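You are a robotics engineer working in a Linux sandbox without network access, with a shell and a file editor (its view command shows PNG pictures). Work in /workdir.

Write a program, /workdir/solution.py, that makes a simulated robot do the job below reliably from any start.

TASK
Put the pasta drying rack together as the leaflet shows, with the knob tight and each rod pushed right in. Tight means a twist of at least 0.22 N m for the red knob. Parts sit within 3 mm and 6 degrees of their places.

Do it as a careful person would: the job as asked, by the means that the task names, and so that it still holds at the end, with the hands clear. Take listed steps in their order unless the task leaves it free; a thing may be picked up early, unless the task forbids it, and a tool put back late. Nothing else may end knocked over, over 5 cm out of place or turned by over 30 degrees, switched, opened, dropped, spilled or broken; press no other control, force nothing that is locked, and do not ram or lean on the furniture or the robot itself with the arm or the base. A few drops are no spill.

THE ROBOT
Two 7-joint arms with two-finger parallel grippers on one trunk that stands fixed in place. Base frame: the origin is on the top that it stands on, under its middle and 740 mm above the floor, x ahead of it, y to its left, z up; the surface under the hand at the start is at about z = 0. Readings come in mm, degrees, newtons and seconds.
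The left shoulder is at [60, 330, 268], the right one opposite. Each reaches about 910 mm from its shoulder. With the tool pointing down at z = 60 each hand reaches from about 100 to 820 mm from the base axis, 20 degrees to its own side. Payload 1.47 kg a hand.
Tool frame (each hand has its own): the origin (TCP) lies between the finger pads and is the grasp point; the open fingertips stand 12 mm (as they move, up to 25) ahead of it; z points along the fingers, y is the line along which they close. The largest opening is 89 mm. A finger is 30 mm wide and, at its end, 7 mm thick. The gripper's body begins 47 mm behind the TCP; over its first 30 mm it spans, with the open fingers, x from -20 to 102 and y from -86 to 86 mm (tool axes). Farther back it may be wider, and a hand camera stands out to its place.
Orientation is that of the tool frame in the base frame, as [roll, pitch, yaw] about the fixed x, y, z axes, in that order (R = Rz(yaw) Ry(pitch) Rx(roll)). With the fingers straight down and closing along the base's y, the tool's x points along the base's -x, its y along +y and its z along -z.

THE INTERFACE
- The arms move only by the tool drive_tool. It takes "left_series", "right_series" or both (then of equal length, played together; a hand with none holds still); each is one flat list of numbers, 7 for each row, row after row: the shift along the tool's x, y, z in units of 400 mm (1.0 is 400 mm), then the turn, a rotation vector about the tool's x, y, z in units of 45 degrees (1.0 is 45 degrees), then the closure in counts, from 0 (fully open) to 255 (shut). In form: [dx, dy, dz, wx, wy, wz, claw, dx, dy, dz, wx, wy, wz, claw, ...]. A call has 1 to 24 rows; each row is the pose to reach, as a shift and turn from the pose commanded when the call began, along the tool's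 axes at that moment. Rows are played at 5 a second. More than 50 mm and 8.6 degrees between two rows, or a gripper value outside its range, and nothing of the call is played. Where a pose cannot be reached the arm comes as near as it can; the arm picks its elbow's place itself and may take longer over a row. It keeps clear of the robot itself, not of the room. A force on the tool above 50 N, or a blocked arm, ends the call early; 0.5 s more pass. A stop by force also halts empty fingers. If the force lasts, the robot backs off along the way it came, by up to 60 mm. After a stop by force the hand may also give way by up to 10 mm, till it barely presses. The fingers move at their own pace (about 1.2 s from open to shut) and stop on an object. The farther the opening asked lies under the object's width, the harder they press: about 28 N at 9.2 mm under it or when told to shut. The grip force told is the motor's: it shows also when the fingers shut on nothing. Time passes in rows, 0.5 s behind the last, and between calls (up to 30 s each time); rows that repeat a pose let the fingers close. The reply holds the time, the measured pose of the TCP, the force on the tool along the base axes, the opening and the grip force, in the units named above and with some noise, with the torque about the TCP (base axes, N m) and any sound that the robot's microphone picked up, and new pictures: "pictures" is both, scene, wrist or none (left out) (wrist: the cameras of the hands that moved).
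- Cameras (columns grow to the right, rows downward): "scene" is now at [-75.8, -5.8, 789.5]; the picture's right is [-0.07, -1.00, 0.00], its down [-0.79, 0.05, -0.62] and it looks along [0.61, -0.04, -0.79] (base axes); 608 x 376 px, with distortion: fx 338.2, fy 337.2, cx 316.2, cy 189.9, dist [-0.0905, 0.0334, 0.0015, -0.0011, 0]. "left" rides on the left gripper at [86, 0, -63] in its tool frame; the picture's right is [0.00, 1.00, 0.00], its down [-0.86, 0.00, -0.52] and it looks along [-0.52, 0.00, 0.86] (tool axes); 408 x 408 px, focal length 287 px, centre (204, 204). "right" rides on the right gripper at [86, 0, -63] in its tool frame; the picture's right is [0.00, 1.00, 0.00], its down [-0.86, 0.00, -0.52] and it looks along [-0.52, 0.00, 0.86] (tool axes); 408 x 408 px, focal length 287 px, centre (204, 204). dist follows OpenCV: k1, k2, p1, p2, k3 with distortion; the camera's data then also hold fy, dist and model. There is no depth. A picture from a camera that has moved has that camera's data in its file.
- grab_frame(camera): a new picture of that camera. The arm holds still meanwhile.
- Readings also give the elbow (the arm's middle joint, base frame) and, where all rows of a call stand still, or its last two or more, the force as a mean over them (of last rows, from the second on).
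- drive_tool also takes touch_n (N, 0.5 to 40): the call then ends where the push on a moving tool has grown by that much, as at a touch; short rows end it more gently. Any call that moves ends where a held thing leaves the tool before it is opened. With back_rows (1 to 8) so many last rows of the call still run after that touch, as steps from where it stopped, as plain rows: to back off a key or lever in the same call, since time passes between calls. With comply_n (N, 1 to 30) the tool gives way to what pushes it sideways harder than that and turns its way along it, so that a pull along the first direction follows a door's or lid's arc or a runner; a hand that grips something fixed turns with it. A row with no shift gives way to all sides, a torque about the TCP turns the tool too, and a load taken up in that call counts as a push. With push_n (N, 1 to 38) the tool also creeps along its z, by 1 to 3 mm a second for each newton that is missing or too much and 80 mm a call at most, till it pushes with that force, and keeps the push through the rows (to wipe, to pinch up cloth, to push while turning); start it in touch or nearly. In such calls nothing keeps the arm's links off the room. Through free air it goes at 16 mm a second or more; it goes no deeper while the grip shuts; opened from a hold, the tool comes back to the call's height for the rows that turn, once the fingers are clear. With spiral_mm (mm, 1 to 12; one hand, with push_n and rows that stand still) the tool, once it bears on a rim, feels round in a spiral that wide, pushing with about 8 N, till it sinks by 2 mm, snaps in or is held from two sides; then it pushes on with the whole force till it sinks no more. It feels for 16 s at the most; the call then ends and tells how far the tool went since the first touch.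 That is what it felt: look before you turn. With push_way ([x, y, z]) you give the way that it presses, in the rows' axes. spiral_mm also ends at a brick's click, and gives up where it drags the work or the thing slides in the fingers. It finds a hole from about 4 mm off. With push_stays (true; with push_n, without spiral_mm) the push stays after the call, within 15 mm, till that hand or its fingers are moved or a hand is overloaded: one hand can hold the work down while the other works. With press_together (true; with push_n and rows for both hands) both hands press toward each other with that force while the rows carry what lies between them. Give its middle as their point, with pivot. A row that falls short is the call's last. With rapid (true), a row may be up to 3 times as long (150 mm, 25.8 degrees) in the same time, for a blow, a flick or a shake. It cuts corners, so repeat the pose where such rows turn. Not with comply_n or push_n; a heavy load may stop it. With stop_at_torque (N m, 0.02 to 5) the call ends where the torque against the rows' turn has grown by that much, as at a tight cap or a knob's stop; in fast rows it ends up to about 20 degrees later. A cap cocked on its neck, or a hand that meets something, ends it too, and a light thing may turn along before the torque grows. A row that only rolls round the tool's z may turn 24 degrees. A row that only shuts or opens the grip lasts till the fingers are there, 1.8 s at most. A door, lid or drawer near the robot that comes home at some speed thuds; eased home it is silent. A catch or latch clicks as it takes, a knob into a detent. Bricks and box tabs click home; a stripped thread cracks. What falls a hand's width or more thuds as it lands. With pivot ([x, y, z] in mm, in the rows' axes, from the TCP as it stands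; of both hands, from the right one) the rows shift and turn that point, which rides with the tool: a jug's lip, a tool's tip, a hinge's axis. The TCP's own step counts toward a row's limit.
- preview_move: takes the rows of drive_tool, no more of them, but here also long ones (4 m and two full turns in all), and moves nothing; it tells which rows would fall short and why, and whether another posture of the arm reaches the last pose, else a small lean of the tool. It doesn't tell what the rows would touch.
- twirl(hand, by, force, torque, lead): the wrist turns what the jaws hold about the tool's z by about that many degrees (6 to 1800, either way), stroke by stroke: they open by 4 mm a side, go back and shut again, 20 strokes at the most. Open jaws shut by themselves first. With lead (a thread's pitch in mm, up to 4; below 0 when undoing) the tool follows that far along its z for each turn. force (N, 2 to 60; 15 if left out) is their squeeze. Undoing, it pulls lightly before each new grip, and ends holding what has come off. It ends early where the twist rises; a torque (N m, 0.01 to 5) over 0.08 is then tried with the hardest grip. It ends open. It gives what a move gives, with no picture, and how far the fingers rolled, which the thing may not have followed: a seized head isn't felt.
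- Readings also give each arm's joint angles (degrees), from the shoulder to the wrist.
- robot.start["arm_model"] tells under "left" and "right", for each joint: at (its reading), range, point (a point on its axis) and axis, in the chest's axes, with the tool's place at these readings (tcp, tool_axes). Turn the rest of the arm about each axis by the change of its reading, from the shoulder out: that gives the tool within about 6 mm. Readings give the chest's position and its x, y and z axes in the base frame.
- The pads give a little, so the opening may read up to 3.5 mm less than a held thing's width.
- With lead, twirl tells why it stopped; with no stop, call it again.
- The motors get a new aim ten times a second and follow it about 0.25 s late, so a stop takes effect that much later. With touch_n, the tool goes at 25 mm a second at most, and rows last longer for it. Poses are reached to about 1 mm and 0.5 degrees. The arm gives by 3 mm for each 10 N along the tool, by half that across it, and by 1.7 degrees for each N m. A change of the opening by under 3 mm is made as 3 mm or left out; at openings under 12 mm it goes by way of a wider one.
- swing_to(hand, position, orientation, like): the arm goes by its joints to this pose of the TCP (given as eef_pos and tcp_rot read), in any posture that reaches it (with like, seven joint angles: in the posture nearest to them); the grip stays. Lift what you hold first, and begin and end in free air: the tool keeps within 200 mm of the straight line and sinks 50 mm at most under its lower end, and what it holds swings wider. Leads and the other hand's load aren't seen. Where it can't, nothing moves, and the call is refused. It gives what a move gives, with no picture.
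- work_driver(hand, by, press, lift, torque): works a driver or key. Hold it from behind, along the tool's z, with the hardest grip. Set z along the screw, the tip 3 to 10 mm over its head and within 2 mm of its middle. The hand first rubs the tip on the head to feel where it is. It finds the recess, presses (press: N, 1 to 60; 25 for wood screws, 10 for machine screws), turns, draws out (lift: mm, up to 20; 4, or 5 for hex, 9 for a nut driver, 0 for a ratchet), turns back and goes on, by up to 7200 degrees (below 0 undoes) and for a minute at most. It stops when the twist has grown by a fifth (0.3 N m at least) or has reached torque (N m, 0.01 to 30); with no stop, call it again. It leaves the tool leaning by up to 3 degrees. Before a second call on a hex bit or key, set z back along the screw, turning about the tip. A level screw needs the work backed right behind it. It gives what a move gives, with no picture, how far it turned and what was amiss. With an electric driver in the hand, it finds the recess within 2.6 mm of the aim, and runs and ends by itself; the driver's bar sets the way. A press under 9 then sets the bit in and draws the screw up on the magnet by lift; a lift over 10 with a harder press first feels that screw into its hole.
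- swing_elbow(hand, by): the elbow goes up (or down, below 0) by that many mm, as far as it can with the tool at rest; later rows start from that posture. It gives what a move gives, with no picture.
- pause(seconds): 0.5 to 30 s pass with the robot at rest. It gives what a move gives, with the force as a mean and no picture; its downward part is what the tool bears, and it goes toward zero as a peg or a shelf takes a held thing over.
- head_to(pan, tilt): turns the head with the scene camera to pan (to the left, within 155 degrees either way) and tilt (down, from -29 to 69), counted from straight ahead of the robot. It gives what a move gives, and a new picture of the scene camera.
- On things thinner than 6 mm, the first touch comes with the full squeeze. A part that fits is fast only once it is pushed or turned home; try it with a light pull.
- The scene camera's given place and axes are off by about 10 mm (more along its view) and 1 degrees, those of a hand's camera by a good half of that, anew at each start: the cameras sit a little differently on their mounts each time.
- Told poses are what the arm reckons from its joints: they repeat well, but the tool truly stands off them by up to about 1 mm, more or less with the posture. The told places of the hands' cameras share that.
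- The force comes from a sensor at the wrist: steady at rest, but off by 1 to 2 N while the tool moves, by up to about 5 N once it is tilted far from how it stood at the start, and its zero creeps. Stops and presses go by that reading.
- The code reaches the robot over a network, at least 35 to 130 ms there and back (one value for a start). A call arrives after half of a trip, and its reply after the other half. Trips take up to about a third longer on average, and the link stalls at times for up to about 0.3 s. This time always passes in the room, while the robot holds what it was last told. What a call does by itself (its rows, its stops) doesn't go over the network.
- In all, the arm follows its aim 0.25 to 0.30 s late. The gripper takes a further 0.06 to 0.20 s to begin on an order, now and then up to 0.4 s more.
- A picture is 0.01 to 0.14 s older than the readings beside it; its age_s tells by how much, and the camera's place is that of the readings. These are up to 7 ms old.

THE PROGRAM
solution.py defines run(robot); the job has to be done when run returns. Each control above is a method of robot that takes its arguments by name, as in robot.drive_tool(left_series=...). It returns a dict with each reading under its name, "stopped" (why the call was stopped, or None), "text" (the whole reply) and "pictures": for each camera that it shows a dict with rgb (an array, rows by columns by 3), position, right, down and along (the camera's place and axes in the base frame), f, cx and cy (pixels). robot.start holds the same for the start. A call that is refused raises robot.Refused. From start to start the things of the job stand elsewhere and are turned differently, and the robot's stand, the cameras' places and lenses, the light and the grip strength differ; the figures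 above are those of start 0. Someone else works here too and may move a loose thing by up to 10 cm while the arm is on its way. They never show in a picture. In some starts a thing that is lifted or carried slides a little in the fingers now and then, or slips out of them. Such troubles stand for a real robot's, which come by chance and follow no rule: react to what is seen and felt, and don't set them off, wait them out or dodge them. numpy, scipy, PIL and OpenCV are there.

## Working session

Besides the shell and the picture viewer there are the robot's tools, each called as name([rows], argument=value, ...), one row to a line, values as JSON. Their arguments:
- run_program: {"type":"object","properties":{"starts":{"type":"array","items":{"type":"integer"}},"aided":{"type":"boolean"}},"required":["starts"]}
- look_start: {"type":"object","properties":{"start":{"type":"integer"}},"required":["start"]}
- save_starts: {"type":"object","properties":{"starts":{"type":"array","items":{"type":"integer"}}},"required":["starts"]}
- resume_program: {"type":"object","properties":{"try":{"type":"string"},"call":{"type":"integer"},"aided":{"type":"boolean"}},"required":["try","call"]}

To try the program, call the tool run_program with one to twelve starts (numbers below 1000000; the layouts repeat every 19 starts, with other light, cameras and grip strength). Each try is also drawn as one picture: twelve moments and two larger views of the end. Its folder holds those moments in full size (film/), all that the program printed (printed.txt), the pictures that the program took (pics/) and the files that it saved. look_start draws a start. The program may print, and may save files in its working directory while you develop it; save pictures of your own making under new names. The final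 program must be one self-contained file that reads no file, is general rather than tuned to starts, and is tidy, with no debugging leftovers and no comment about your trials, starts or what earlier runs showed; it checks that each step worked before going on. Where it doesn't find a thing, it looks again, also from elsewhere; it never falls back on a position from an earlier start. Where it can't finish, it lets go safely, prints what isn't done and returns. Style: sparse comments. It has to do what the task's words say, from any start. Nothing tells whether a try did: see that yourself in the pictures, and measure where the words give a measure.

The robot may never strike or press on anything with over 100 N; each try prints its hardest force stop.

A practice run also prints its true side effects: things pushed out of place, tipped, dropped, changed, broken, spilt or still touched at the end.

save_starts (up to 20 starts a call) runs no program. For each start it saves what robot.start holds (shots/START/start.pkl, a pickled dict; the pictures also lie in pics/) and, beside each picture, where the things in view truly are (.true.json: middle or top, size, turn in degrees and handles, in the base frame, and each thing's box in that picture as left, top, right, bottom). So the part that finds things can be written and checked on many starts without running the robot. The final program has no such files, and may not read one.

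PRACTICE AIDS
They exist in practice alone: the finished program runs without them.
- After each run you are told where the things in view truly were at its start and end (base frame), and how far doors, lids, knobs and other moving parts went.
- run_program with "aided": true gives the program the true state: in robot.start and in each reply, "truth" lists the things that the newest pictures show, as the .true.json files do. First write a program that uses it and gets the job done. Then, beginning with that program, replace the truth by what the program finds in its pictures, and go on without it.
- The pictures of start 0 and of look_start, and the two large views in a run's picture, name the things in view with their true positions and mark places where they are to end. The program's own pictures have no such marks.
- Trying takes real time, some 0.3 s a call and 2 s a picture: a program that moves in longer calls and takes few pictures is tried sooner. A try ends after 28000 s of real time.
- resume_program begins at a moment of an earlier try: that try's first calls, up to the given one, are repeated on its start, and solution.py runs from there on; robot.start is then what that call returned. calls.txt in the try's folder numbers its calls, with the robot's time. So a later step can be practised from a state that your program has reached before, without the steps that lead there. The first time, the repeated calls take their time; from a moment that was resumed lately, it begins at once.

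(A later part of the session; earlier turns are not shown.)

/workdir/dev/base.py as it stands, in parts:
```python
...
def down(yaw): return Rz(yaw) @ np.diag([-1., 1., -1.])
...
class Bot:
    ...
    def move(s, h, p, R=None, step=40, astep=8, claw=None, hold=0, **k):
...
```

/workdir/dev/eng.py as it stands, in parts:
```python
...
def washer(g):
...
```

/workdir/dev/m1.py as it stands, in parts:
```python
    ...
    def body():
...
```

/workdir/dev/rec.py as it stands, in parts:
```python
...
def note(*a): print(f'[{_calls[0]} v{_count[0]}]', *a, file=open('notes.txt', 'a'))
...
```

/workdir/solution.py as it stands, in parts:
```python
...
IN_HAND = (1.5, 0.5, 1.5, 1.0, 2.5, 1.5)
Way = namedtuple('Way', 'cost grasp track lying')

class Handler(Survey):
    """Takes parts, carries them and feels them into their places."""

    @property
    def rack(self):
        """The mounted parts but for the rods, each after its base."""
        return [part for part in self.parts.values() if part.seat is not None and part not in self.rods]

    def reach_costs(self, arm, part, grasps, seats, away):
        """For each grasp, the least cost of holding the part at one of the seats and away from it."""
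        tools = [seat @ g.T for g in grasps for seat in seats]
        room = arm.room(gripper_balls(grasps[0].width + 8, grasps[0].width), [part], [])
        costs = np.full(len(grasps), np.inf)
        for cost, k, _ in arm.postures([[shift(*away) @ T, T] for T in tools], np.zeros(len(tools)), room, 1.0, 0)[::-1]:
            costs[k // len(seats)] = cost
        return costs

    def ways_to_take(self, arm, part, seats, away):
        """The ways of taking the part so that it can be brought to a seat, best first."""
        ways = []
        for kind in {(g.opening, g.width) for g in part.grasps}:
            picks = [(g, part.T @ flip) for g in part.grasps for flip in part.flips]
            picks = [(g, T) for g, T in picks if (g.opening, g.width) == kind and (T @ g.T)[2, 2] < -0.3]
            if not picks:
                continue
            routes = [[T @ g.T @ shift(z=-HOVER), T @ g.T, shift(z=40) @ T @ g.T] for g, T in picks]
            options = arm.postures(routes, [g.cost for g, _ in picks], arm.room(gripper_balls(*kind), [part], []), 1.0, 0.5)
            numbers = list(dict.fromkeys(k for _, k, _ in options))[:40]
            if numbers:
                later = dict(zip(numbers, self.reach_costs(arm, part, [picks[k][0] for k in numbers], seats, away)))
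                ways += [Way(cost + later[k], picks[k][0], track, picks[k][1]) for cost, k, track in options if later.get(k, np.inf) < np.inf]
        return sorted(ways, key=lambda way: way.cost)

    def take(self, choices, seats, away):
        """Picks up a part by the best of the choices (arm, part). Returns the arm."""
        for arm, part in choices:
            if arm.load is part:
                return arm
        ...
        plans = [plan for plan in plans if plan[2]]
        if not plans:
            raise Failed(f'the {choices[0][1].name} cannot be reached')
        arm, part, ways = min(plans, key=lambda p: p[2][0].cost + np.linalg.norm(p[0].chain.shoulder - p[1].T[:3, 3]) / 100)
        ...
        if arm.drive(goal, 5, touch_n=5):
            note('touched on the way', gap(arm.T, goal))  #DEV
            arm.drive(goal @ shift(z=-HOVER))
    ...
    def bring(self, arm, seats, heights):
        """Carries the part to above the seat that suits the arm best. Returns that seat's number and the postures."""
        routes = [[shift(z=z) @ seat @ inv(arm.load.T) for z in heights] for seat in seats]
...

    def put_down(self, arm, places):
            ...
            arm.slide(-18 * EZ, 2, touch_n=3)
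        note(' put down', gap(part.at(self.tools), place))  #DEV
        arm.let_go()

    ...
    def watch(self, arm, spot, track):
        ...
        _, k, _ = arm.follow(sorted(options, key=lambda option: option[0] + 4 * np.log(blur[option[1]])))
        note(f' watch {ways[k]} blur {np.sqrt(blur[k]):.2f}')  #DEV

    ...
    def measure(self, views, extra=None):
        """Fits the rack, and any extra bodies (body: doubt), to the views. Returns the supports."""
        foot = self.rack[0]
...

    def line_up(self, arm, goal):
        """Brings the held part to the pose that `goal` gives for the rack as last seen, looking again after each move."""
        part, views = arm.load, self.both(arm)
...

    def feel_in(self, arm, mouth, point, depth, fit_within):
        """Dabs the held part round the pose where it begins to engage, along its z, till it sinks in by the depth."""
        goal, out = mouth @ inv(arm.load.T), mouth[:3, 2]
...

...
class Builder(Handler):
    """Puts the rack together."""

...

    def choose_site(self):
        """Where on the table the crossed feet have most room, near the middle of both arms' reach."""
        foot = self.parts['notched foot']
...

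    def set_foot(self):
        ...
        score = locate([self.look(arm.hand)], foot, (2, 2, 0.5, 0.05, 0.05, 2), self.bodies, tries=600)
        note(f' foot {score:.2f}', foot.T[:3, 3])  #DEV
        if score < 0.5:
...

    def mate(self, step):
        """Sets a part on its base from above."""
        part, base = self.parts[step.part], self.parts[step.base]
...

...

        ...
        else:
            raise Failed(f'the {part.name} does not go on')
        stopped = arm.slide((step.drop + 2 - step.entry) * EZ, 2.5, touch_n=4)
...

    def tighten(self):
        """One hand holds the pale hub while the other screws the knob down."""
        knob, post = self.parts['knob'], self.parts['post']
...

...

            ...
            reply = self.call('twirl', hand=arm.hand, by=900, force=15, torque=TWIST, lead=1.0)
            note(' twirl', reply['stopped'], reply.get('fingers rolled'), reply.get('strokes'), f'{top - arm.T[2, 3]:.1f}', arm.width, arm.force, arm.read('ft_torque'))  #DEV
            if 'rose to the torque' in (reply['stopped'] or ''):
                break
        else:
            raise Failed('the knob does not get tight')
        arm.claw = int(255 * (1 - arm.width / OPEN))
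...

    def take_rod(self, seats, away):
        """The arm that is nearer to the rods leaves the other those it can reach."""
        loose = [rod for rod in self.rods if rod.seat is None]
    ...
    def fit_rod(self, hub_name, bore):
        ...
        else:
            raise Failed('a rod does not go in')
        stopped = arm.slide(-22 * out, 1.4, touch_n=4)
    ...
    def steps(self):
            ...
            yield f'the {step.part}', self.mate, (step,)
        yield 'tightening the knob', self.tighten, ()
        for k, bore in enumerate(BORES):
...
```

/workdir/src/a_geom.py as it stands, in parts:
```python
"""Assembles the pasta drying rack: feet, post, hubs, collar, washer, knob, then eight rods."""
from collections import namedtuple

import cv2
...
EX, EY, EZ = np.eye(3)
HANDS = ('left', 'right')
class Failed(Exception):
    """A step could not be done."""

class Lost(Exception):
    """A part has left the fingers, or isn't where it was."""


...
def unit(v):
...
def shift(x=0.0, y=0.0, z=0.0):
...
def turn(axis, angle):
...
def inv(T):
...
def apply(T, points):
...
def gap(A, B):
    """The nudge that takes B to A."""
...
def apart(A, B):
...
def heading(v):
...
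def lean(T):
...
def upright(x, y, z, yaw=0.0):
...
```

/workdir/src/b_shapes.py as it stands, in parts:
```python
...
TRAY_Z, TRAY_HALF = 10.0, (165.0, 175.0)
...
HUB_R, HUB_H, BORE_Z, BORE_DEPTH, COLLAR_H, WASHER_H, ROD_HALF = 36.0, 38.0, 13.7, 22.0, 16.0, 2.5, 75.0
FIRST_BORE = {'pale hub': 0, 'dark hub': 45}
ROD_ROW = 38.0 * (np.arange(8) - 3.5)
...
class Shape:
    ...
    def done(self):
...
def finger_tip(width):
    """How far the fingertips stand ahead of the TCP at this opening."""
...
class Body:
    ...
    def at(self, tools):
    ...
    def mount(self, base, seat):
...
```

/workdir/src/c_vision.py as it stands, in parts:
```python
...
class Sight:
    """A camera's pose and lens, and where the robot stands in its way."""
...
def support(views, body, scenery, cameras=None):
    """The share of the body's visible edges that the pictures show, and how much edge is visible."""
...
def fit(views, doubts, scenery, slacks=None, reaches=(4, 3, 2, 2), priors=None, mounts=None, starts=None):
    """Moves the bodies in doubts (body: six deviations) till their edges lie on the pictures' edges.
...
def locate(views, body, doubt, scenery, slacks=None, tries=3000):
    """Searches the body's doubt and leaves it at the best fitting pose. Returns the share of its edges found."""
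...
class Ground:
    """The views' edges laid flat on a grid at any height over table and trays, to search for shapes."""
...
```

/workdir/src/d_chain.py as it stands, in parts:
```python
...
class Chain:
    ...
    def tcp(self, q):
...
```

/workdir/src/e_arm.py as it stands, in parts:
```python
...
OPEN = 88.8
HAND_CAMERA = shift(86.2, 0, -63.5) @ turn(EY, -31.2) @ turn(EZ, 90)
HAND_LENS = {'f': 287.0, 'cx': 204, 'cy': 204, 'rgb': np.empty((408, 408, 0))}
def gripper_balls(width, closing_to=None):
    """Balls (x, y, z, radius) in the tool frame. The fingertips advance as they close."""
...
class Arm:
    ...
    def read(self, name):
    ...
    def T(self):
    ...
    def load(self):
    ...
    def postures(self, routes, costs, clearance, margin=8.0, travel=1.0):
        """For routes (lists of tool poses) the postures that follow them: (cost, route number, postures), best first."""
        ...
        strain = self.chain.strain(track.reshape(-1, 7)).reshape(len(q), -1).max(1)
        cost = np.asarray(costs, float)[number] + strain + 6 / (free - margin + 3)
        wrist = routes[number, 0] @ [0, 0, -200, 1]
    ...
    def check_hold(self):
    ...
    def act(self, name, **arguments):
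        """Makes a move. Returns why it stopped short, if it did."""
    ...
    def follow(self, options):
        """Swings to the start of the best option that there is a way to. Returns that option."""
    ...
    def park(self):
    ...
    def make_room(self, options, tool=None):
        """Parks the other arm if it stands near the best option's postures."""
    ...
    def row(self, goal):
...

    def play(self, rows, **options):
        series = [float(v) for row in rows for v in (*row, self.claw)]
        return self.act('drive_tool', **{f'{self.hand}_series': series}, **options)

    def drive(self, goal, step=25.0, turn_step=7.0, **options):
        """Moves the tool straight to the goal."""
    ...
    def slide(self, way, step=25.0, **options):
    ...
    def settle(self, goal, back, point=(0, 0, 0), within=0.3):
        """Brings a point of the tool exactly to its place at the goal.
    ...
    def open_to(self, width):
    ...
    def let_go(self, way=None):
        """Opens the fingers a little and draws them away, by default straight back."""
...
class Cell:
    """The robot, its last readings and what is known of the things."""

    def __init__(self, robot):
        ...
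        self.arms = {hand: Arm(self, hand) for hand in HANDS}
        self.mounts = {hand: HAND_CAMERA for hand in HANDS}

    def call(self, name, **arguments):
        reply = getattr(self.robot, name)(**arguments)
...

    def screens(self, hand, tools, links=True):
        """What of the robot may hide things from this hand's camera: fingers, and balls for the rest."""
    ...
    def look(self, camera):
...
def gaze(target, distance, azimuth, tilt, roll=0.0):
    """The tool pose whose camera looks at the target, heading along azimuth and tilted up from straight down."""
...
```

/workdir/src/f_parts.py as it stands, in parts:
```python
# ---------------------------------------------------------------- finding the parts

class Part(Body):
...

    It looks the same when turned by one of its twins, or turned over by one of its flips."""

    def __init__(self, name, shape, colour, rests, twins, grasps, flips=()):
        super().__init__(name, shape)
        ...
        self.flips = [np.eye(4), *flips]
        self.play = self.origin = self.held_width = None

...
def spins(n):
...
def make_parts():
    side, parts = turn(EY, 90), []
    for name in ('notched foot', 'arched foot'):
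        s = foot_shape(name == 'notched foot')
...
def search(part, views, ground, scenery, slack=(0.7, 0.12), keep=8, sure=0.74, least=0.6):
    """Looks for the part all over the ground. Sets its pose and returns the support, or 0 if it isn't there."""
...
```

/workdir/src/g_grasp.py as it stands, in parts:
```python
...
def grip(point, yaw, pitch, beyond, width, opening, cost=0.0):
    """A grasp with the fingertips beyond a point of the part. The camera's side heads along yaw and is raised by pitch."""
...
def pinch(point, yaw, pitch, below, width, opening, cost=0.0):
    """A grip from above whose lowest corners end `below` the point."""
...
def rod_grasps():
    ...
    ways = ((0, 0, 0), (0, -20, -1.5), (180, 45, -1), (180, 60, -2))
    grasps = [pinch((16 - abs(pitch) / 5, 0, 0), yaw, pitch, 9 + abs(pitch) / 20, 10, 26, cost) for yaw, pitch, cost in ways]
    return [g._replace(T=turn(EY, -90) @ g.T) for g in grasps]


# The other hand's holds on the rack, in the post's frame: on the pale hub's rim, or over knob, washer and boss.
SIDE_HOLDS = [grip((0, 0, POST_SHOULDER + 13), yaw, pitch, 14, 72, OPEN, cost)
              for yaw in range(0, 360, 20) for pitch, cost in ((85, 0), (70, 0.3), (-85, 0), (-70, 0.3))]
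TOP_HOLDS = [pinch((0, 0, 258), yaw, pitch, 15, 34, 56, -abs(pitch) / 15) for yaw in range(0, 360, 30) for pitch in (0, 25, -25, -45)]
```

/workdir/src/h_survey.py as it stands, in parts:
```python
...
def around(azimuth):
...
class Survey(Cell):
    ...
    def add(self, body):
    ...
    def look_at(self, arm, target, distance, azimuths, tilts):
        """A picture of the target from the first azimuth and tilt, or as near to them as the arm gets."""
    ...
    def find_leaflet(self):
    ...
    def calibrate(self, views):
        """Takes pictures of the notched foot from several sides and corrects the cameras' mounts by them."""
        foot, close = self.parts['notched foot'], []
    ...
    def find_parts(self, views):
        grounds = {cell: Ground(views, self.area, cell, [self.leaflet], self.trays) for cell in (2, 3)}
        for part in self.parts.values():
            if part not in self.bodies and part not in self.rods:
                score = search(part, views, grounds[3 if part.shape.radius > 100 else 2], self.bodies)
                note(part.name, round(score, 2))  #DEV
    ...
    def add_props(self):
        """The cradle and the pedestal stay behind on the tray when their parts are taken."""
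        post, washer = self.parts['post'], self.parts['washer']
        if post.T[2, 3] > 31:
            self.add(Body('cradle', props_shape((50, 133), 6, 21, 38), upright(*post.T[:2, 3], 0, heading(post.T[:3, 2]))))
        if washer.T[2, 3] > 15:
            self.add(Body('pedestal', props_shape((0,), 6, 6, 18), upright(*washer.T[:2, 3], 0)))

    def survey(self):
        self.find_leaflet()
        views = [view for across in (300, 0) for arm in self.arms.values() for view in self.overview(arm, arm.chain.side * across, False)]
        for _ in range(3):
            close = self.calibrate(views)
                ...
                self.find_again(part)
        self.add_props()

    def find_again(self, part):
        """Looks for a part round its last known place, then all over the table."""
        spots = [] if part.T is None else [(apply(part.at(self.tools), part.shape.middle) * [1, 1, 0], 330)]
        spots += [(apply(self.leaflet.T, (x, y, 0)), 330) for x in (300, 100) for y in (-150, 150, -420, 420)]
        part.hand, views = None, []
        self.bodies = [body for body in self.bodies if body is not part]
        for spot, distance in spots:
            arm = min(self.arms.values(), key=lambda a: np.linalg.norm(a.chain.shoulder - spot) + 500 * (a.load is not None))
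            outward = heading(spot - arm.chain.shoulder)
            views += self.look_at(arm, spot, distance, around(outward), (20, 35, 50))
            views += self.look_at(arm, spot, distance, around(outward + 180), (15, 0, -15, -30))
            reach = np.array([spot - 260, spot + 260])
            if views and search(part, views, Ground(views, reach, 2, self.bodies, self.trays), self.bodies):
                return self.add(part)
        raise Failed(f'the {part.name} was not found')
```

```bash
cd /workdir; python3 - <<'EOF'
def sub(path, old, new, count=1):
    s = open(path).read()
    assert s.count(old) >= 1, (path, old)
    assert count != 1 or s.count(old) == 1, (path, old, s.count(old))
    open(path, 'w').write(s.replace(old, new))

sub('src/a_geom.py', 'from collections import namedtuple\n', 'from collections import Counter, namedtuple\nfrom contextlib import suppress\n')
sub('src/a_geom.py', '''class Lost(Exception):
    """A part has left the fingers, or isn't where it was."""
''', '''class Lost(Failed):
    """A part has left the fingers, or isn't where it was."""

    def __init__(self, part):
        super().__init__(f'the {part.name} is not where it should be')
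        self.part = part
''')
sub('src/e_arm.py', '''        cost = np.asarray(costs, float)[number] + strain''', '''        costs = costs + self.cell.rng.uniform(0, self.cell.dither, len(routes))
        cost = costs[number] + strain''')
sub('src/e_arm.py', '''    def play(self, rows, **options):
        series = [float(v) for row in rows for v in (*row, self.claw)]
        return self.act('drive_tool', **{f'{self.hand}_series': series}, **options)
''', '''    def series(self, rows):
        return {f'{self.hand}_series': [float(v) for row in rows for v in (*row, self.claw)]}

    def play(self, rows, **options):
        return self.act('drive_tool', **self.series(rows), **options)
''')
sub('src/e_arm.py', '''    """The robot, its last readings and what is known of the things."""
''', '''    """The robot, its last readings and what is known of the things. Dither varies the arms' choices on a retry."""
''')
sub('src/e_arm.py', '''        self.mounts = {hand: HAND_CAMERA for hand in HANDS}
''', '''        self.mounts = {hand: HAND_CAMERA for hand in HANDS}
        self.rng, self.dither = np.random.default_rng(0), 0.0
''')
sub('src/e_arm.py', '''    def screens(self, hand''', '''    def slide_both(self, ways, step, **options):
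        """Shifts both tools at once (arm: way)."""
        n = min(int(max(np.linalg.norm(way) for way in ways.values()) / step) + 1, 24)
        for arm, way in ways.items():
            options.update(arm.series(np.linspace(0, arm.row(shift(*way) @ arm.T), n + 1)[1:]))
        return self.call('drive_tool', **options)['stopped']

    def screens(self, hand''')
sub('src/f_parts.py', '''    It looks the same when turned by one of its twins, or turned over by one of its flips."""
''', '''    It looks the same when turned by one of its twins, or turned over by one of its flips.
    Its aim is the base and seat that it is meant for, and how far out of that seat it can stick."""
''')
sub('src/f_parts.py', "self.play = self.origin = self.held_width = None", "self.play = self.origin = self.held_width = self.aim = None")
sub('src/g_grasp.py', '''    grasps = [pinch((16 - abs(pitch) / 5, 0, 0), yaw, pitch, 9 + abs(pitch) / 20, 10, 26, cost) for yaw, pitch, cost in ways]
''', '''    grasps = [pinch((16 - abs(pitch) / 5, 0, 0), yaw, pitch, 9 + abs(pitch) / 20, 10, 26, cost) for yaw, pitch, cost in ways]
    grasps += [pinch((x, 0, 0), 0, 0, 3.4, 10, 22, 8) for x in (16, 30, 0)]
''')
s = open('src/h_survey.py').read()
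a = s.index("        for part in self.parts.values():\n            if part not in self.bodies:\n                self.find_again(part)")
s = s[:a] + '''        self.add_props()

    def find_again(self, part):
        """Looks for a part round its last known place, then all over the table."""
        spots = [] if part.T is None else [apply(part.T, part.shape.middle) * [1, 1, 0]]
        spots += [apply(self.leaflet.T, (x, y, 0)) for x in (300, 100) for y in (-150, 150, -420, 420)]
        loose, views = [body for body in self.bodies if body.seat is None], []
        for spot in spots:
            arm = min(self.arms.values(), key=lambda a: np.linalg.norm(a.chain.shoulder - spot) + 500 * (a.load is not None))
            outward = heading(spot - arm.chain.shoulder)
            views += self.look_at(arm, spot, 330, around(outward), (20, 35, 50))
            views += self.look_at(arm, spot, 330, around(outward + 180), (15, 0, -15, -30))
            score = search(part, views, Ground(views, [spot - 260, spot + 260], 2, loose, self.trays), self.bodies)
            note(f'find {part.name} at', spot, f'{score:.2f}', part.T[:3, 3], part.T[:3, 2])  #DEV
            if score:
                return self.add(part)
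        raise Failed(f'the {part.name} was not found')
'''
s = s.replace("if post.T[2, 3] > 31:", "if post in self.bodies and post.T[2, 3] > 31:").replace("if washer.T[2, 3] > 15:", "if washer in self.bodies and washer.T[2, 3] > 15:")
s = s.replace('''    def survey(self):
        self.find_leaflet()
''', '''    def survey(self):
        self.bodies = []
        self.find_leaflet()
''')
s = s.replace("            note(f'find {part.name} at', spot, f'{score:.2f}', part.T[:3, 3], part.T[:3, 2])  #DEV", "            note(f'find {part.name} at', spot, f'{score:.2f}', *([part.T[:3, 3], part.T[:3, 2]] if score else []))  #DEV")
open('src/h_survey.py', 'w').write(s)
EOF
cat > src/i_handle.py <<'EOF'
# ---------------------------------------------------------------- taking and placing

HOVER = 65.0
IN_HAND, SLID = (1.5, 0.5, 1.5, 1.0, 2.5, 1.5), (5, 0.7, 5, 1.5, 9, 2)
Way = namedtuple('Way', 'cost grasp track lying')


class Handler(Survey):
    """Takes parts, carries them and feels them into their places."""

    @property
    def rack(self):
        """The mounted parts but for the rods, each after its base."""
        return [part for part in self.parts.values() if part.seat is not None and part not in self.rods]

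    def reach_costs(self, arm, part, grasps, seats, away):
        """For each grasp, the least cost of holding the part at one of the seats and away from it."""
        tools = [seat @ g.T for g in grasps for seat in seats]
        room = arm.room(gripper_balls(grasps[0].width + 8, grasps[0].width), [part], [])
        costs = np.full(len(grasps), np.inf)
        for cost, k, _ in arm.postures([[shift(*away) @ T, T] for T in tools], np.zeros(len(tools)), room, 1.0, 0)[::-1]:
            costs[k // len(seats)] = cost
        return costs

    def ways_to_take(self, arm, part, seats, away):
        """The ways of taking the part so that it can be brought to a seat, best first."""
        ways = []
        for kind in {(g.opening, g.width) for g in part.grasps}:
            picks = [(g, part.T @ flip) for g in part.grasps for flip in part.flips]
            picks = [(g, T) for g, T in picks if (g.opening, g.width) == kind and (T @ g.T)[2, 2] < -0.3]
            if not picks:
                continue
            routes = [[T @ g.T @ shift(z=-HOVER), T @ g.T, shift(z=40) @ T @ g.T] for g, T in picks]
            options = arm.postures(routes, [g.cost for g, _ in picks], arm.room(gripper_balls(*kind), [part], []), 1.0, 0.5)
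            numbers = list(dict.fromkeys(k for _, k, _ in options))[:40]
            if numbers:
                later = dict(zip(numbers, self.reach_costs(arm, part, [picks[k][0] for k in numbers], seats, away)))
                ways += [Way(cost + later[k], picks[k][0], track, picks[k][1]) for cost, k, track in options if later.get(k, np.inf) < np.inf]
        return sorted(ways, key=lambda way: way.cost)

    def take(self, choices, seats, away):
        """Picks up a part by the best of the choices (arm, part). Returns the arm."""
        for arm in self.arms.values():
            if arm.load:
                return arm
        plans = [(arm, part, self.ways_to_take(arm, part, seats, away)) for arm, part in choices]
        plans = [plan for plan in plans if plan[2]]
        if not plans:
            raise Failed(f'the {choices[0][1].name} cannot be reached')
        arm, part, ways = min(plans, key=lambda p: p[2][0].cost + np.linalg.norm(p[0].chain.shoulder - p[1].T[:3, 3]) / 100)
        arm.make_room(ways)
        arm.open_to(ways[0].grasp.opening)
        way = arm.follow(ways)
        grasp, part.T = way.grasp, way.lying
        if grasp.opening != ways[0].grasp.opening:
            arm.open_to(grasp.opening)
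        score = locate([self.look(arm.hand)], part, (1.5, 1.5, 0.6, 1, 1, 2), self.bodies, tries=600)
        note(f'take {part.name}: {arm.hand} cost {way.cost:.1f} w{grasp.width} tilt {180 - lean(arm.T):.0f} seen {score:.2f}', gap(part.T, way.lying))  #DEV
        if score < 0.5:
            raise Lost(part)
        goal = part.T @ grasp.T
        arm.drive(goal @ shift(z=-45))
        if arm.drive(goal, 5, touch_n=5) and apart(arm.T, goal)[0] > 2.5:
            note('touched on the way', gap(arm.T, goal))  #DEV
            arm.drive(goal @ shift(z=-HOVER))
            raise Lost(part)
        arm.open_to(0)
        part.origin, part.T, part.hand, part.held_width = part.T, inv(arm.T) @ part.T, arm.hand, grasp.width
        arm.check_hold()
        arm.slide(40 * EZ, 10)
        self.see_load(arm, [self.look(arm.hand)])
        return arm

    def see_load(self, arm, views):
        """Finds the held part in the fingers, where it may have slid. Returns the share of its edges found."""
        part, before, found = arm.load, arm.load.T, []
        for doubt, tries, toll in ((IN_HAND, 1000, 0), (SLID, 5000, 0.05)):
            part.T = before
            found.append((locate(views, part, doubt, self.bodies, tries=tries) - toll, part.T))
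        score, part.T = max(found, key=lambda f: f[0])
        note(f' width {arm.width} in hand {found[0][0]:.2f} {found[1][0]:.2f}', gap(part.T, before))  #DEV
        return score

    def bring(self, arm, seats, heights):
        """Carries the part to above the seat that suits the arm best. Returns that seat's number and the postures."""
        routes = [[shift(z=z) @ seat @ inv(arm.load.T) for z in heights] for seat in seats]
        room = arm.room(gripper_balls(arm.width + 8, arm.width), other=[])
        options = arm.postures(routes, np.zeros(len(routes)), room, -1.0)
        arm.make_room(options)
        return arm.follow(options)[1:]

    def put_down(self, arm, places):
        part = arm.load
        place = places[self.bring(arm, places, (45, 3))[0]]
        self.see_load(arm, [self.look(arm.hand)])
        if not arm.drive(shift(z=12) @ place @ inv(part.T), 6, touch_n=5):
            arm.slide(-18 * EZ, 2, touch_n=3)
        note(' put down', gap(part.at(self.tools), place))  #DEV
        arm.let_go()

    def blurs(self, arm, poses, track, spot, axis, also=()):
        """For each pose of this arm: how unsure the offset of the other hand's load from the axis would be left.

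        The pictures from that pose, from the poses in `also` and from the other hand count."""
        holder, across = arm.other, np.eye(3) - np.outer(axis, axis)
        groups = [holder.load], [b for b in self.rack if np.linalg.norm(apply(b.T, b.shape.middle) - spot) < b.shape.radius + 50]
        tools = {**self.tools, holder.hand: holder.chain.tcp(track[1])[0]}

        def sharpness(hand, T):
            sight = Sight(HAND_LENS, T @ HAND_CAMERA, hand, {**tools, hand: T}, *self.screens(hand, {**tools, hand: T}, False))
            return np.array([sum(sight.sharpness(b, self.bodies, spot) for b in group) for group in groups])

        known = sharpness(holder.hand, tools[holder.hand]) + sum(sharpness(arm.hand, T) for T in also) + 0.2 * np.eye(3)
        return [np.trace(across @ np.linalg.inv(known + sharpness(arm.hand, T)).sum(0)) for T in poses]

    def watch(self, arm, spot, track, axis=EZ, also=()):
        """Brings this arm's camera to where it best shows the other's load at the spot."""
        ways = [(d, a, t, roll) for d in (180, 250) for a in range(0, 360, 20) for t in (12, 30, 50, 70, 85) for roll in (0, 180)]
        poses = [gaze(spot, *way) for way in ways]
        arm.open_to(OPEN)
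        options = arm.postures([[T] for T in poses], np.zeros(len(ways)), arm.room(other=track), 10, 0.3)[:300]
        numbers = list({option[1] for option in options})
        blur = dict(zip(numbers, self.blurs(arm, [poses[k] for k in numbers], track, spot, axis, also)))
        _, k, _ = arm.follow(sorted(options, key=lambda option: option[0] + 4 * np.log(blur[option[1]])))
        note(f' watch {ways[k]} blur {np.sqrt(blur[k]):.2f}')  #DEV

    def both(self, arm):
        return [self.look(arm.hand), self.look(arm.other.hand)]

    def measure(self, views, extra=None):
        """Fits the rack, and any extra bodies (body: doubt), to the views. Returns the supports."""
        foot = self.rack[0]
        doubts = {**{part: part.play for part in self.rack}, **(extra or {})}
        slacks = [(0.25, 0.08)] + [(1.0, 0.15)] * (len(views) - 1)
        before = {b: b.T for b in doubts}  #DEV
        found = fit(views, doubts, self.bodies, slacks, (4, 3, 2, 2), {foot: upright(*foot.T[:3, 3], heading(foot.T[:3, 0]))})
        shares, visible = np.array([found[part] for part in self.rack]).T
        note(f'   {shares @ visible / max(visible.sum(), 1):.2f}/{visible.sum():.0f}:', ' '.join(f'{b.name[:4]} {found[b].share:.2f}' for b in doubts), *[gap(b.T, before[b]) for b in (self.rack[-1], *(extra or ()))][:3])  #DEV
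        if shares @ visible <= 0.42 * visible.sum():
            raise Failed('the rack is not where it was')
        return found

    def line_up(self, arm, goal, earlier=()):
        """Brings the held part to the pose that `goal` gives for the rack as last seen, looking again after each move."""
        part, score = arm.load, 0
        for _ in range(5):
            views = [*self.both(arm), *earlier]
            if support(views, part, self.bodies).share < max(score - 0.15, 0.3) or not score:
                if self.see_load(arm, views) < 0.3:
                    self.put_down(arm, [part.origin])
                    raise Lost(part)
            score = self.measure(views, {part: IN_HAND})[part].share
            if apart(goal(), part.at(self.tools))[0] < 1.8:
                break
            arm.drive(goal() @ inv(part.T), 10)

    def feel_in(self, arm, mouth, point, depth, fit_within):
        """Dabs the held part round the pose where it begins to engage, along its z, till it sinks in by the depth."""
        goal, out = mouth @ inv(arm.load.T), mouth[:3, 2]
        point = apply(arm.load.T, point)
        places = np.mgrid[-3:3.1:0.2, -3:3.1:0.2].reshape(2, -1).T @ mouth[:3, :2].T
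        belief = 1 / (1 + (places ** 2).sum(1) / 1.5) ** 2
        near = np.exp(-((places[:, None] - places) ** 2).sum(2) / 0.4)
        scale = fit_within / 0.6
        for _ in range(7):
            arm.settle(shift(*(scale * places[(near @ belief).argmax()] + 3 * out)) @ goal, out, point, fit_within / 2)
            if not arm.slide(-(3 + depth) * out, 1.4, touch_n=3):
                return True
            missed = apply(arm.T, point) - apply(goal, point)
            note('  dab', missed, arm.force)  #DEV
            belief *= 1 - 0.9 * np.exp(-(np.cross(places - missed / scale, out) ** 2).sum(1) ** 2 / 0.2)
            arm.slide(max(3 - missed @ out, 3) * out)
        arm.slide(25 * out, 10)
        return False

    def team_up(self, arm, options, holds, costs, skip, sweeps=(0,)):
        """The arm goes to its best option that leaves the other a hold on the rack. Its wrist may roll by the sweeps.

        Returns the option's number and postures, and the other arm's options."""
        aide, post, plans = arm.other, self.parts['post'], []
        routes = [[post.T @ g.T @ shift(z=-HOVER), post.T @ g.T] for g in holds]
        tool = gripper_balls(holds[0].opening, holds[0].width)
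        for cost, k, track in options:
            if len(plans) < 8 and sum(plan[1] == k for plan in plans) < 2:
                taken = [q + sweep * np.eye(7)[6] for q in track for sweep in sweeps]
                helps = aide.postures(routes, costs, aide.room(tool, skip, taken), 5, 0.3)
                if helps:
                    plans.append((cost + helps[0][0], k, track, helps))
        plans.sort(key=lambda plan: plan[0])
        arm.make_room(plans)
        return arm.follow(plans)[1:]

    def take_hold(self, arm, options, holds, earlier):
        """Grips the rack by one of the holds. The earlier view helps to find it."""
        post = self.parts['post']
        arm.open_to(holds[0].opening)
        hold = holds[arm.follow(options)[1]]
        note(' team', arm.other.T[:3, 2], 'aide', arm.T[:3, 2], f'{heading(arm.T[:3, 0]):.0f}')  #DEV
        self.measure([self.look(arm.hand), earlier])
        stopped = arm.drive(post.T @ hold.T, 5, touch_n=4)
        if not stopped:
            arm.settle(post.T @ hold.T, -arm.T[:3, 2], within=0.5)
            arm.open_to(0)
        note(' hold', stopped, arm.width, arm.force)  #DEV
        if stopped or abs(arm.width - hold.width) > 4:
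            arm.let_go()
            raise Failed('the rack could not be held')

    # -------- after a mishap

    def view_rack(self):
        free = [arm for arm in self.arms.values() if not arm.load]
        spot, views = apply(self.rack[0].T, (0, 0, 150 if len(self.rack) > 2 else 20)), []
        for arm, aside in zip(free * 2, (50, 50 if len(free) > 1 else 125)):
            views += self.look_at(arm, spot, 320, around(self.ahead - arm.chain.side * aside), (55, 40, 70))
        return views

    def find_rack(self):
        """Looks at the rack from two sides, and searches for it if it has moved. Returns the views."""
        foot, old, views = self.rack[0], self.rack[0].T, self.view_rack()
        try:
            self.measure(views)
        except Failed:
            foot.T = old
            self.find_again(foot)
            foot.T = min((foot.T @ spin for spin in spins(4)), key=lambda T: apart(T, old)[1])
            views = self.view_rack()
            self.measure(views)
        return views

    def find_part(self, part, views):
        """Looks for a lost part in or over the seat that it was meant for, and on the table."""
        last, best = part.T, (0.45, None)
        if part.aim and np.linalg.norm((last - part.aim[0].T @ part.aim[1])[:3, 3]) < part.aim[2] + 70:
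            base, seat, run = part.aim
            for z in np.arange(0, run + 4, 8):
                part.T = base.T @ seat @ shift(z=z)
                score = locate(views, part, (2, 2, 3, 3, 3, 3 if part in self.rods else 25), self.bodies, [(1, 0.15)] * len(views), 2000)
                best = max(best, (score, part.T), key=lambda b: b[0])
            note(f'{part.name} on the rack {best[0]:.2f}', *([] if best[1] is None else [gap(best[1], base.T @ seat)]))  #DEV
        if best[0] < 0.68:
            try:
                part.T = last
                return self.find_again(part)
            except Failed:
                if best[1] is None:
                    raise
        part.T = best[1]
        self.add(part)

    def recover(self):
        for arm in self.arms.values():
            if not arm.load and arm.claw == 255:
                arm.let_go()
        views = self.find_rack() if self.rack else []
        for part in self.parts.values():
            if part not in self.bodies:
                self.find_part(part, views)
EOF
cat > src/j_build.py <<'EOF'
# ---------------------------------------------------------------- the leaflet's steps

# Heights over the seat: where the part is clear of the rack, where its hole or tenon engages, where it is let go
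# and up to where it counts as on. The play is how far it may sit off its seat.
Fit = namedtuple('Fit', 'part base seat clear entry drop proud play')
LOOSE = (0.35, 0.35, 0.3, 0.2, 0.2, 2.5)
STACK = [
    Fit('arched foot', 'notched foot', turn(EZ, 90), 12, 12, 0, 2.5, (0.5, 0.5, 0.2, 0.1, 0.1, 1)),
    Fit('post', 'arched foot', shift(z=1), 23, 23, 0, 2.5, (0.4, 0.4, 0.3, 0.3, 0.3, 2.5)),
    Fit('pale hub', 'post', shift(z=160), 107.5, 91.3, 12, 2.5, LOOSE),
    Fit('collar', 'post', shift(z=198), 69.5, 53.3, 2, 2.5, LOOSE),
    Fit('dark hub', 'post', shift(z=214), 53.5, 37.3, 0, 2.5, LOOSE),
    Fit('washer', 'post', shift(z=252), 15.5, 15.5, 3.5, 2.5, LOOSE),
    Fit('knob', 'post', shift(z=254.5), 13, 13, 5, 9.5, (0.3, 0.3, 4, 0.5, 0.5, 3))]
# Where the rods belong, opposite ones in turn.
BORES = [(hub, turn(EZ, first + 90 * k) @ shift(HUB_R - BORE_DEPTH + ROD_HALF, 0, BORE_Z) @ turn(EY, 90))
         for hub, first in FIRST_BORE.items() for k in (0, 2, 1, 3)]
DROOP = shift(z=-65) @ turn(EY, 2) @ shift(z=65)
IN_BORE = (1.5, 2, 3, 1.5, 1, 0.01)
TWIST = 0.3


class Builder(Handler):
    """Puts the rack together."""

    def __init__(self, robot):
        super().__init__(robot)
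        self.done, self.filled = set(), {}

    def either_arm(self, part):
        return [(arm, part) for arm in self.arms.values()]

    def choose_site(self):
        """Where on the table the crossed feet have most room, near the middle of both arms' reach."""
        foot = self.parts['notched foot']
        things = [b for b in self.bodies if b is not foot and b not in self.trays]
        points = np.concatenate([apply(b.T, b.shape.skin) for b in things])
        tree = cKDTree(points[points[:, 2] < 60, :2])
        rim = np.array([(x, y, 0) for x in np.linspace(-110, 110, 9) for y in (-22, 0, 22)])
        rim = np.r_[rim, apply(turn(EZ, 90), rim)]
        centres = apply(self.leaflet.T, [(x, y, 0) for x in range(150, 270, 6) for y in range(-240, 240, 3)]) * [1, 1, 0]
        best = []
        for yaw in range(0, 90, 3):
            points = centres[:, None] + apply(turn(EZ, yaw), rim)
            free = tree.query(points[..., :2], distance_upper_bound=60)[0] - 15
            for tray in self.trays:
                free = np.minimum(free, (np.abs(apply(inv(tray.T), points)[..., :2]) - TRAY_HALF).max(-1))
            cost = 8 * np.exp(-free.min(1) / 6) + np.linalg.norm(centres - (475, 30, 0), axis=1) / 60
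            best.append((cost.min(), upright(*centres[cost.argmin()], yaw)))
        note('site', min(best, key=lambda b: b[0])[1][:2, 3], heading(min(best, key=lambda b: b[0])[1][:3, 0]), min(b[0] for b in best))  #DEV
        return min(best, key=lambda b: b[0])[1]

    def set_foot(self):
        foot, site = self.parts['notched foot'], self.choose_site()
        places = [site @ spin for spin in spins(4)]
        arm = self.take(self.either_arm(foot), places, 45 * EZ)
        self.put_down(arm, places)
        foot.T = upright(*foot.T[:2, 3], 0, heading(foot.T[:3, 0]))
        score = locate([self.look(arm.hand)], foot, (2, 2, 0.5, 0.05, 0.05, 2), self.bodies, tries=600)
        note(f' foot {score:.2f}', foot.T[:3, 3])  #DEV
        if score < 0.5:
            raise Lost(foot)
        foot.seat, foot.play = np.eye(4), (1.5, 1.5, 0.3, 0.05, 0.05, 1)

    def sits(self, step):
        part = self.parts[step.part]
        off = inv(self.parts[step.base].T @ step.seat) @ part.T
        return not part.hand and np.hypot(*off[:2, 3]) < 2.5 and abs(off[2, 3]) < step.proud and lean(off) < 4

    def lower_on(self, step):
        """Sets a part on its base from above."""
        part, base = self.parts[step.part], self.parts[step.base]
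        seats = [step.seat @ twin for twin in part.twins]
        arm = self.take(self.either_arm(part), [shift(z=step.drop) @ base.T @ s for s in seats], (step.clear + 40 - step.drop) * EZ)
        k, track = self.bring(arm, [base.T @ s for s in seats], (step.clear + 40, step.clear + 6, step.drop))

        def lifted(height):
            return shift(z=height) @ base.T @ seats[k]

        self.watch(arm.other, apply(base.T @ step.seat, (0, 0, step.entry + 5)), track)
        for _ in range(2):
            self.line_up(arm, lambda: lifted(step.clear + 6))
            if self.feel_in(arm, lifted(step.entry), (0, 0, 0), 3.5, 0.6):
                break
        else:
            raise Failed(f'the {part.name} does not go on')
        arm.slide((step.drop + 2 - step.entry) * EZ, 2.5, touch_n=4)
        note(' down', bool(self.state['stopped']), gap(part.at(self.tools), lifted(0)), arm.force)  #DEV
        arm.let_go()
        if step.part != 'knob':
            part.T = lifted(0)
        if self.measure(self.both(arm), {part: (1, 1, 3, 2, 2, 3)})[part].share < 0.36:
            raise Lost(part)

    def mate(self, step):
        part, base = self.parts[step.part], self.parts[step.base]
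        part.aim = base, step.seat, step.clear
        if not self.sits(step):
            self.lower_on(step)
        note(' off', gap(inv(base.T @ step.seat) @ part.T, np.eye(4)))  #DEV
        if not self.sits(step):
            raise Lost(part)
        part.mount(base, min((step.seat @ twin for twin in part.twins), key=lambda s: apart(base.T @ s, part.T)[1]))
        part.play = step.play

    def tighten(self):
        """One hand holds the pale hub while the other screws the knob down."""
        knob, post = self.parts['knob'], self.parts['post']
        arm = min(self.arms.values(), key=lambda a: np.linalg.norm(a.chain.shoulder - knob.T[:3, 3]) + 100 * (a.hand == 'left'))

        def tools():
            return [post.T @ shift(z=knob.place[2, 3]) @ pinch((0, 0, 20), yaw, 0, 9, 34, 46).T for yaw in range(0, 360, 20)]

        arm.open_to(56)
        options = arm.postures([[T @ shift(z=-HOVER), T] for T in tools()], np.zeros(18), arm.room(skip=self.rack, other=[]), 5, 0.3)
        options.sort(key=lambda option: option[0] + abs(option[2][0][6]) / 40)
        k, _, helps = self.team_up(arm, options, SIDE_HOLDS, [g.cost for g in SIDE_HOLDS], [self.parts['pale hub']], range(0, 360, 30))
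        self.take_hold(arm.other, helps, SIDE_HOLDS, self.look(arm.hand))
        self.measure(self.both(arm))
        if arm.drive(tools()[k], 5, touch_n=4):
            arm.let_go()
            raise Failed('the knob could not be gripped')
        arm.settle(tools()[k], EZ)
        arm.open_to(46)
        for _ in range(8):
            stopped = self.call('twirl', hand=arm.hand, by=900, force=15, torque=TWIST, lead=1.0)['stopped'] or ''
            note(' twirl', stopped, self.state.get('fingers rolled'), f'{(arm.T - tools()[k])[2, 3]:.1f}', arm.width, arm.force)  #DEV
            if 'rose to the torque' in stopped:
                break
        arm.let_go()
        views, knob.place = self.both(arm), knob.seat
        locate(views, knob, knob.play, self.bodies)
        self.measure(views)
        note(' knob', gap(knob.place, knob.seat))  #DEV
        arm.other.let_go(-HOVER * arm.other.T[:3, 2])
        if 'rose to the torque' not in stopped or (knob.place - knob.seat)[2, 3] > 3:
            raise Failed('the knob does not get tight')
        knob.play = LOOSE

    def rod_choices(self):
        """The arm that is nearer to the rods leaves the other those it can reach."""
        loose = [rod for rod in self.rods if rod.seat is None]
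        far = max(self.arms.values(), key=lambda a: np.linalg.norm(a.chain.shoulder - loose[0].T[:3, 3]))
        loose.sort(key=lambda rod: np.linalg.norm(far.chain.shoulder - rod.T[:3, 3]))
        return [(far, loose[0]), (far.other, loose[-1])]

    def insert(self, hub, bore):
        """One hand holds the rack by its top while the other slides a rod into the bore."""
        post, seats, out = self.parts['post'], [bore @ spin for spin in spins(12)], (hub.T @ bore)[:3, 2]
        arm = self.take(self.rod_choices(), [hub.T @ s for s in seats], 55 * out)
        rod, aide, mouth = arm.load, arm.other, apply(hub.T @ bore, (0, 0, -50))
        rod.aim = hub, bore @ DROOP, BORE_DEPTH - 6
        tools = [hub.T @ s @ inv(rod.T) for s in seats]
        routes = [[shift(*55 * out) @ T, shift(*28 * out) @ T, T, T @ shift(z=-50)] for T in tools]
        options = arm.postures(routes, [1.5 * (1 + T[2, 2]) for T in tools], arm.room(gripper_balls(24, 10), other=[]), 5, 0.3)
        if not options:
            self.put_down(arm, [rod.origin])
            raise Lost(rod)
        costs = [g.cost for g in TOP_HOLDS] + 2 * np.log(self.blurs(aide, [post.T @ g.T for g in TOP_HOLDS], options[0][2], mouth, out))
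        k, track, helps = self.team_up(arm, options, TOP_HOLDS, costs, [*self.rack, *self.filled.values(), rod])
        self.watch(aide, mouth, track, out, [post.T @ TOP_HOLDS[helps[0][1]].T])
        views = self.both(arm)
        self.see_load(arm, views)
        self.measure(views, {rod: IN_HAND})
        self.take_hold(aide, helps, TOP_HOLDS, views[1])

        def drawn(length):
            return hub.T @ seats[k] @ shift(z=length)

        self.line_up(arm, lambda: drawn(BORE_DEPTH + 7), views[1:])
        if not self.feel_in(arm, drawn(BORE_DEPTH), (0, 0, -ROD_HALF), 11, 1.3):
            raise Failed('a rod does not go in')
        arm.slide(-20 * out, 1.4, touch_n=4)
        note(' in', bool(self.state['stopped']), (inv(drawn(0)) @ rod.at(self.tools))[:3, 3])  #DEV
        arm.let_go()
        rod.T = hub.T @ bore @ DROOP
        found = self.measure(self.both(arm), {rod: (2, 2, 1.5, 1, 1, 1.5)})
        aide.let_go()
        if found[rod].share < 0.4:
            raise Lost(rod)
        return rod

    def fit_rod(self, number):
        hub, bore = self.parts[BORES[number][0]], BORES[number][1]
        tips = {rod: apply(inv(hub.T @ bore) @ rod.T, (0, 0, -ROD_HALF)) + ROD_HALF * EZ for rod in self.rods if not rod.hand}
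        rod = next((r for r, tip in tips.items() if np.hypot(*tip[:2]) < 4 and abs(tip[2]) < BORE_DEPTH - 4), None) or self.insert(hub, bore)
        rod.mount(hub, bore @ DROOP)
        note(' sits', gap(inv(bore) @ rod.place, np.eye(4)))  #DEV
        self.filled[number] = rod

    def pressing(self, rod):
        """The way out along a rod, how far it stands proud, and tool poses with the edge of the shut fingers at its end."""
        home = rod.base.T @ rod.seat
        out, end = unit(home[:3, 2] * [1, 1, 0]), apply(rod.T, ROD_HALF * EZ)
        poses = [shift(*end) @ turn(out, roll) @ grip(15 * out, heading(out) + side, 0, 14, 0, 0).T for side in (0, 180) for roll in (0, 25, -25)]
        return out, (end - apply(home, ROD_HALF * EZ)) @ out, poses

    def press_home(self, number):
        """Both hands push two opposite rods to the bottom of their bores at once."""
        pair, arms, chosen = [self.filled[number - 1], self.filled[number]], list(self.arms.values()), {}

        def options(arm, rod, other):
            out, _, poses = self.pressing(rod)
            routes = [[shift(*(12 * out + 45 * EZ)) @ T, shift(*12 * out) @ T, shift(*-10 * out) @ T] for T in poses]
            return arm.postures(routes, [0, 1, 1] * 2, arm.room(gripper_balls(0), [rod], other), 5, 0.3)

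        def cost(rods):
            return sum(min((option[0] for option in options(arm, rod, [])), default=99) for arm, rod in zip(arms, rods))

        pair = min(pair, pair[::-1], key=cost)
        for arm, rod, other in zip(arms, pair, ([], None)):
            arm.open_to(0)
            ways = options(arm, rod, other)
            if other is not None:
                arm.make_room(ways)
            chosen[arm] = arm.follow(ways)[1]
        found = self.measure(self.both(arms[0]), dict.fromkeys(pair, IN_BORE))
        self.check_rods(found)
        outs, ways = {}, {}
        for arm, rod in zip(arms, pair):
            outs[arm], proud, poses = self.pressing(rod)
            ways[arm] = -(18 + proud) * outs[arm]
            if arm.drive(shift(*8 * outs[arm]) @ poses[chosen[arm]], 5, touch_n=4):
                raise Failed('the way to the end of a rod is blocked')
        stopped = self.slide_both(ways, 1.4, touch_n=6)
        span = sum(apply(arm.T, (0, 0, finger_tip(0) - 14)) @ outs[arm] for arm in arms)
        note(f' pressed {bool(stopped)} span {span:.1f}', [f'{(ways[a] @ -outs[a] - 18):.1f}' for a in arms], chosen.values(), [a.force for a in arms])  #DEV
        self.slide_both({arm: 12 * out for arm, out in outs.items()}, 3)
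        self.slide_both({arm: 45 * EZ for arm in arms}, 15)
        for arm, rod in zip(arms, pair):
            arm.open_to(OPEN)
            rod.place = rod.place @ shift(z=-(inv(rod.seat) @ rod.place)[2, 3])
        if not stopped or span > 2 * (HUB_R - BORE_DEPTH + 2 * ROD_HALF + 15) + 7:
            raise Failed('two rods do not go right in')

    def check_rods(self, found):
        """A rod that is gone from its bore has to be put in again."""
        for number, rod in self.filled.items():
            if rod in found and found[rod].visible > 15 and found[rod].share < 0.3:
                rod.place, rod.base, rod.seat = rod.T, None, None
                self.done -= {(self.fit_rod, number), (self.press_home, number | 1)}
                del self.filled[number]
                raise Lost(rod)

    def inspect(self):
        views = self.find_rack()
        self.check_rods(self.measure(views, dict.fromkeys(self.rods, IN_BORE)))
        note(' final', np.array([(inv(rod.seat) @ rod.place)[2, 3] for rod in self.filled.values()]))  #DEV
        for number, rod in self.filled.items():
            if (inv(rod.seat) @ rod.place)[2, 3] > 2.5:
                self.done.discard((self.press_home, number | 1))
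                raise Failed('a rod stands proud')

    def pending(self):
        """The steps that are not done, in the leaflet's order: name, and method with arguments."""
        steps = [('finding the parts', (self.survey,)), ('placing the notched foot', (self.set_foot,))]
        steps += [(f'fitting the {step.part}', (self.fit_part, k)) for k, step in enumerate(STACK)]
        steps.append(('tightening the knob', (self.tighten,)))
        for k in range(len(BORES)):
            steps.append((f'putting in rod {k + 1}', (self.fit_rod, k)))
            if k % 2:
                steps.append((f'pushing rods {k} and {k + 1} right in', (self.press_home, k)))
        steps.append(('the last check', (self.inspect,)))
        return [step for step in steps if step[1] not in self.done]

    def build(self):
        """Does the steps in turn. After a mishap it looks round and tries again, a little differently."""
        mishaps, troubled = Counter(), False
        while self.pending():
            name, step = self.pending()[0]
            self.dither = 1.5 * mishaps[name]
            begin(self, name)  #DEV
            try:
                if (self.survey,) in self.done and (troubled or not set(self.parts.values()) <= set(self.bodies)):
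                    self.recover()
                troubled = False
                step[0](*step[1:])
                self.done.add(step)
            except (Failed, self.robot.Refused) as mishap:
                mishap_note(self, mishap)  #DEV
                if isinstance(mishap, Lost):
                    self.bodies.remove(mishap.part)
                mishaps[name] += 1
                troubled = True
                if mishaps[name] > 5:
                    raise

    def clear_away(self):
        """Sets down what is still held and takes both hands away from the rack."""
        troubles, self.dither = (Failed, self.robot.Refused), 0.0
        for arm in self.arms.values():
            with suppress(*troubles):
                if not arm.load and arm.claw == 255:
                    arm.let_go()
        for arm in self.arms.values():
            with suppress(*troubles):
                if arm.load:
                    self.put_down(arm, [arm.load.origin])
            with suppress(*troubles):
                if arm.load:
                    arm.slide(-arm.T[2, 3] * EZ, 5, touch_n=3)
                    arm.let_go()
            with suppress(*troubles):
                arm.park()
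EOF
python3 - <<'EOF'
p='/workdir/src/j_build.py'; s=open(p).read()
s=s.replace('''    def mate(self, step):
        part, base =''','''    def fit_part(self, number):
        step = STACK[number]
        part, base =''')
open(p,'w').write(s)
EOF
cat > src/z_run.py <<'EOF'
def run(robot):
    job = Builder(robot)
    job = dev_job(job)  #DEV
    try:
        job.build()
        print('The rack is together, with the knob tight and all eight rods pushed in.')
    except (Failed, robot.Refused) as reason:
        print(f'Stopped, because {reason}. Not done: {", ".join(name for name, _ in job.pending())}.')
    finally:
        job.clear_away()
EOF
```

```text
(no output)
```

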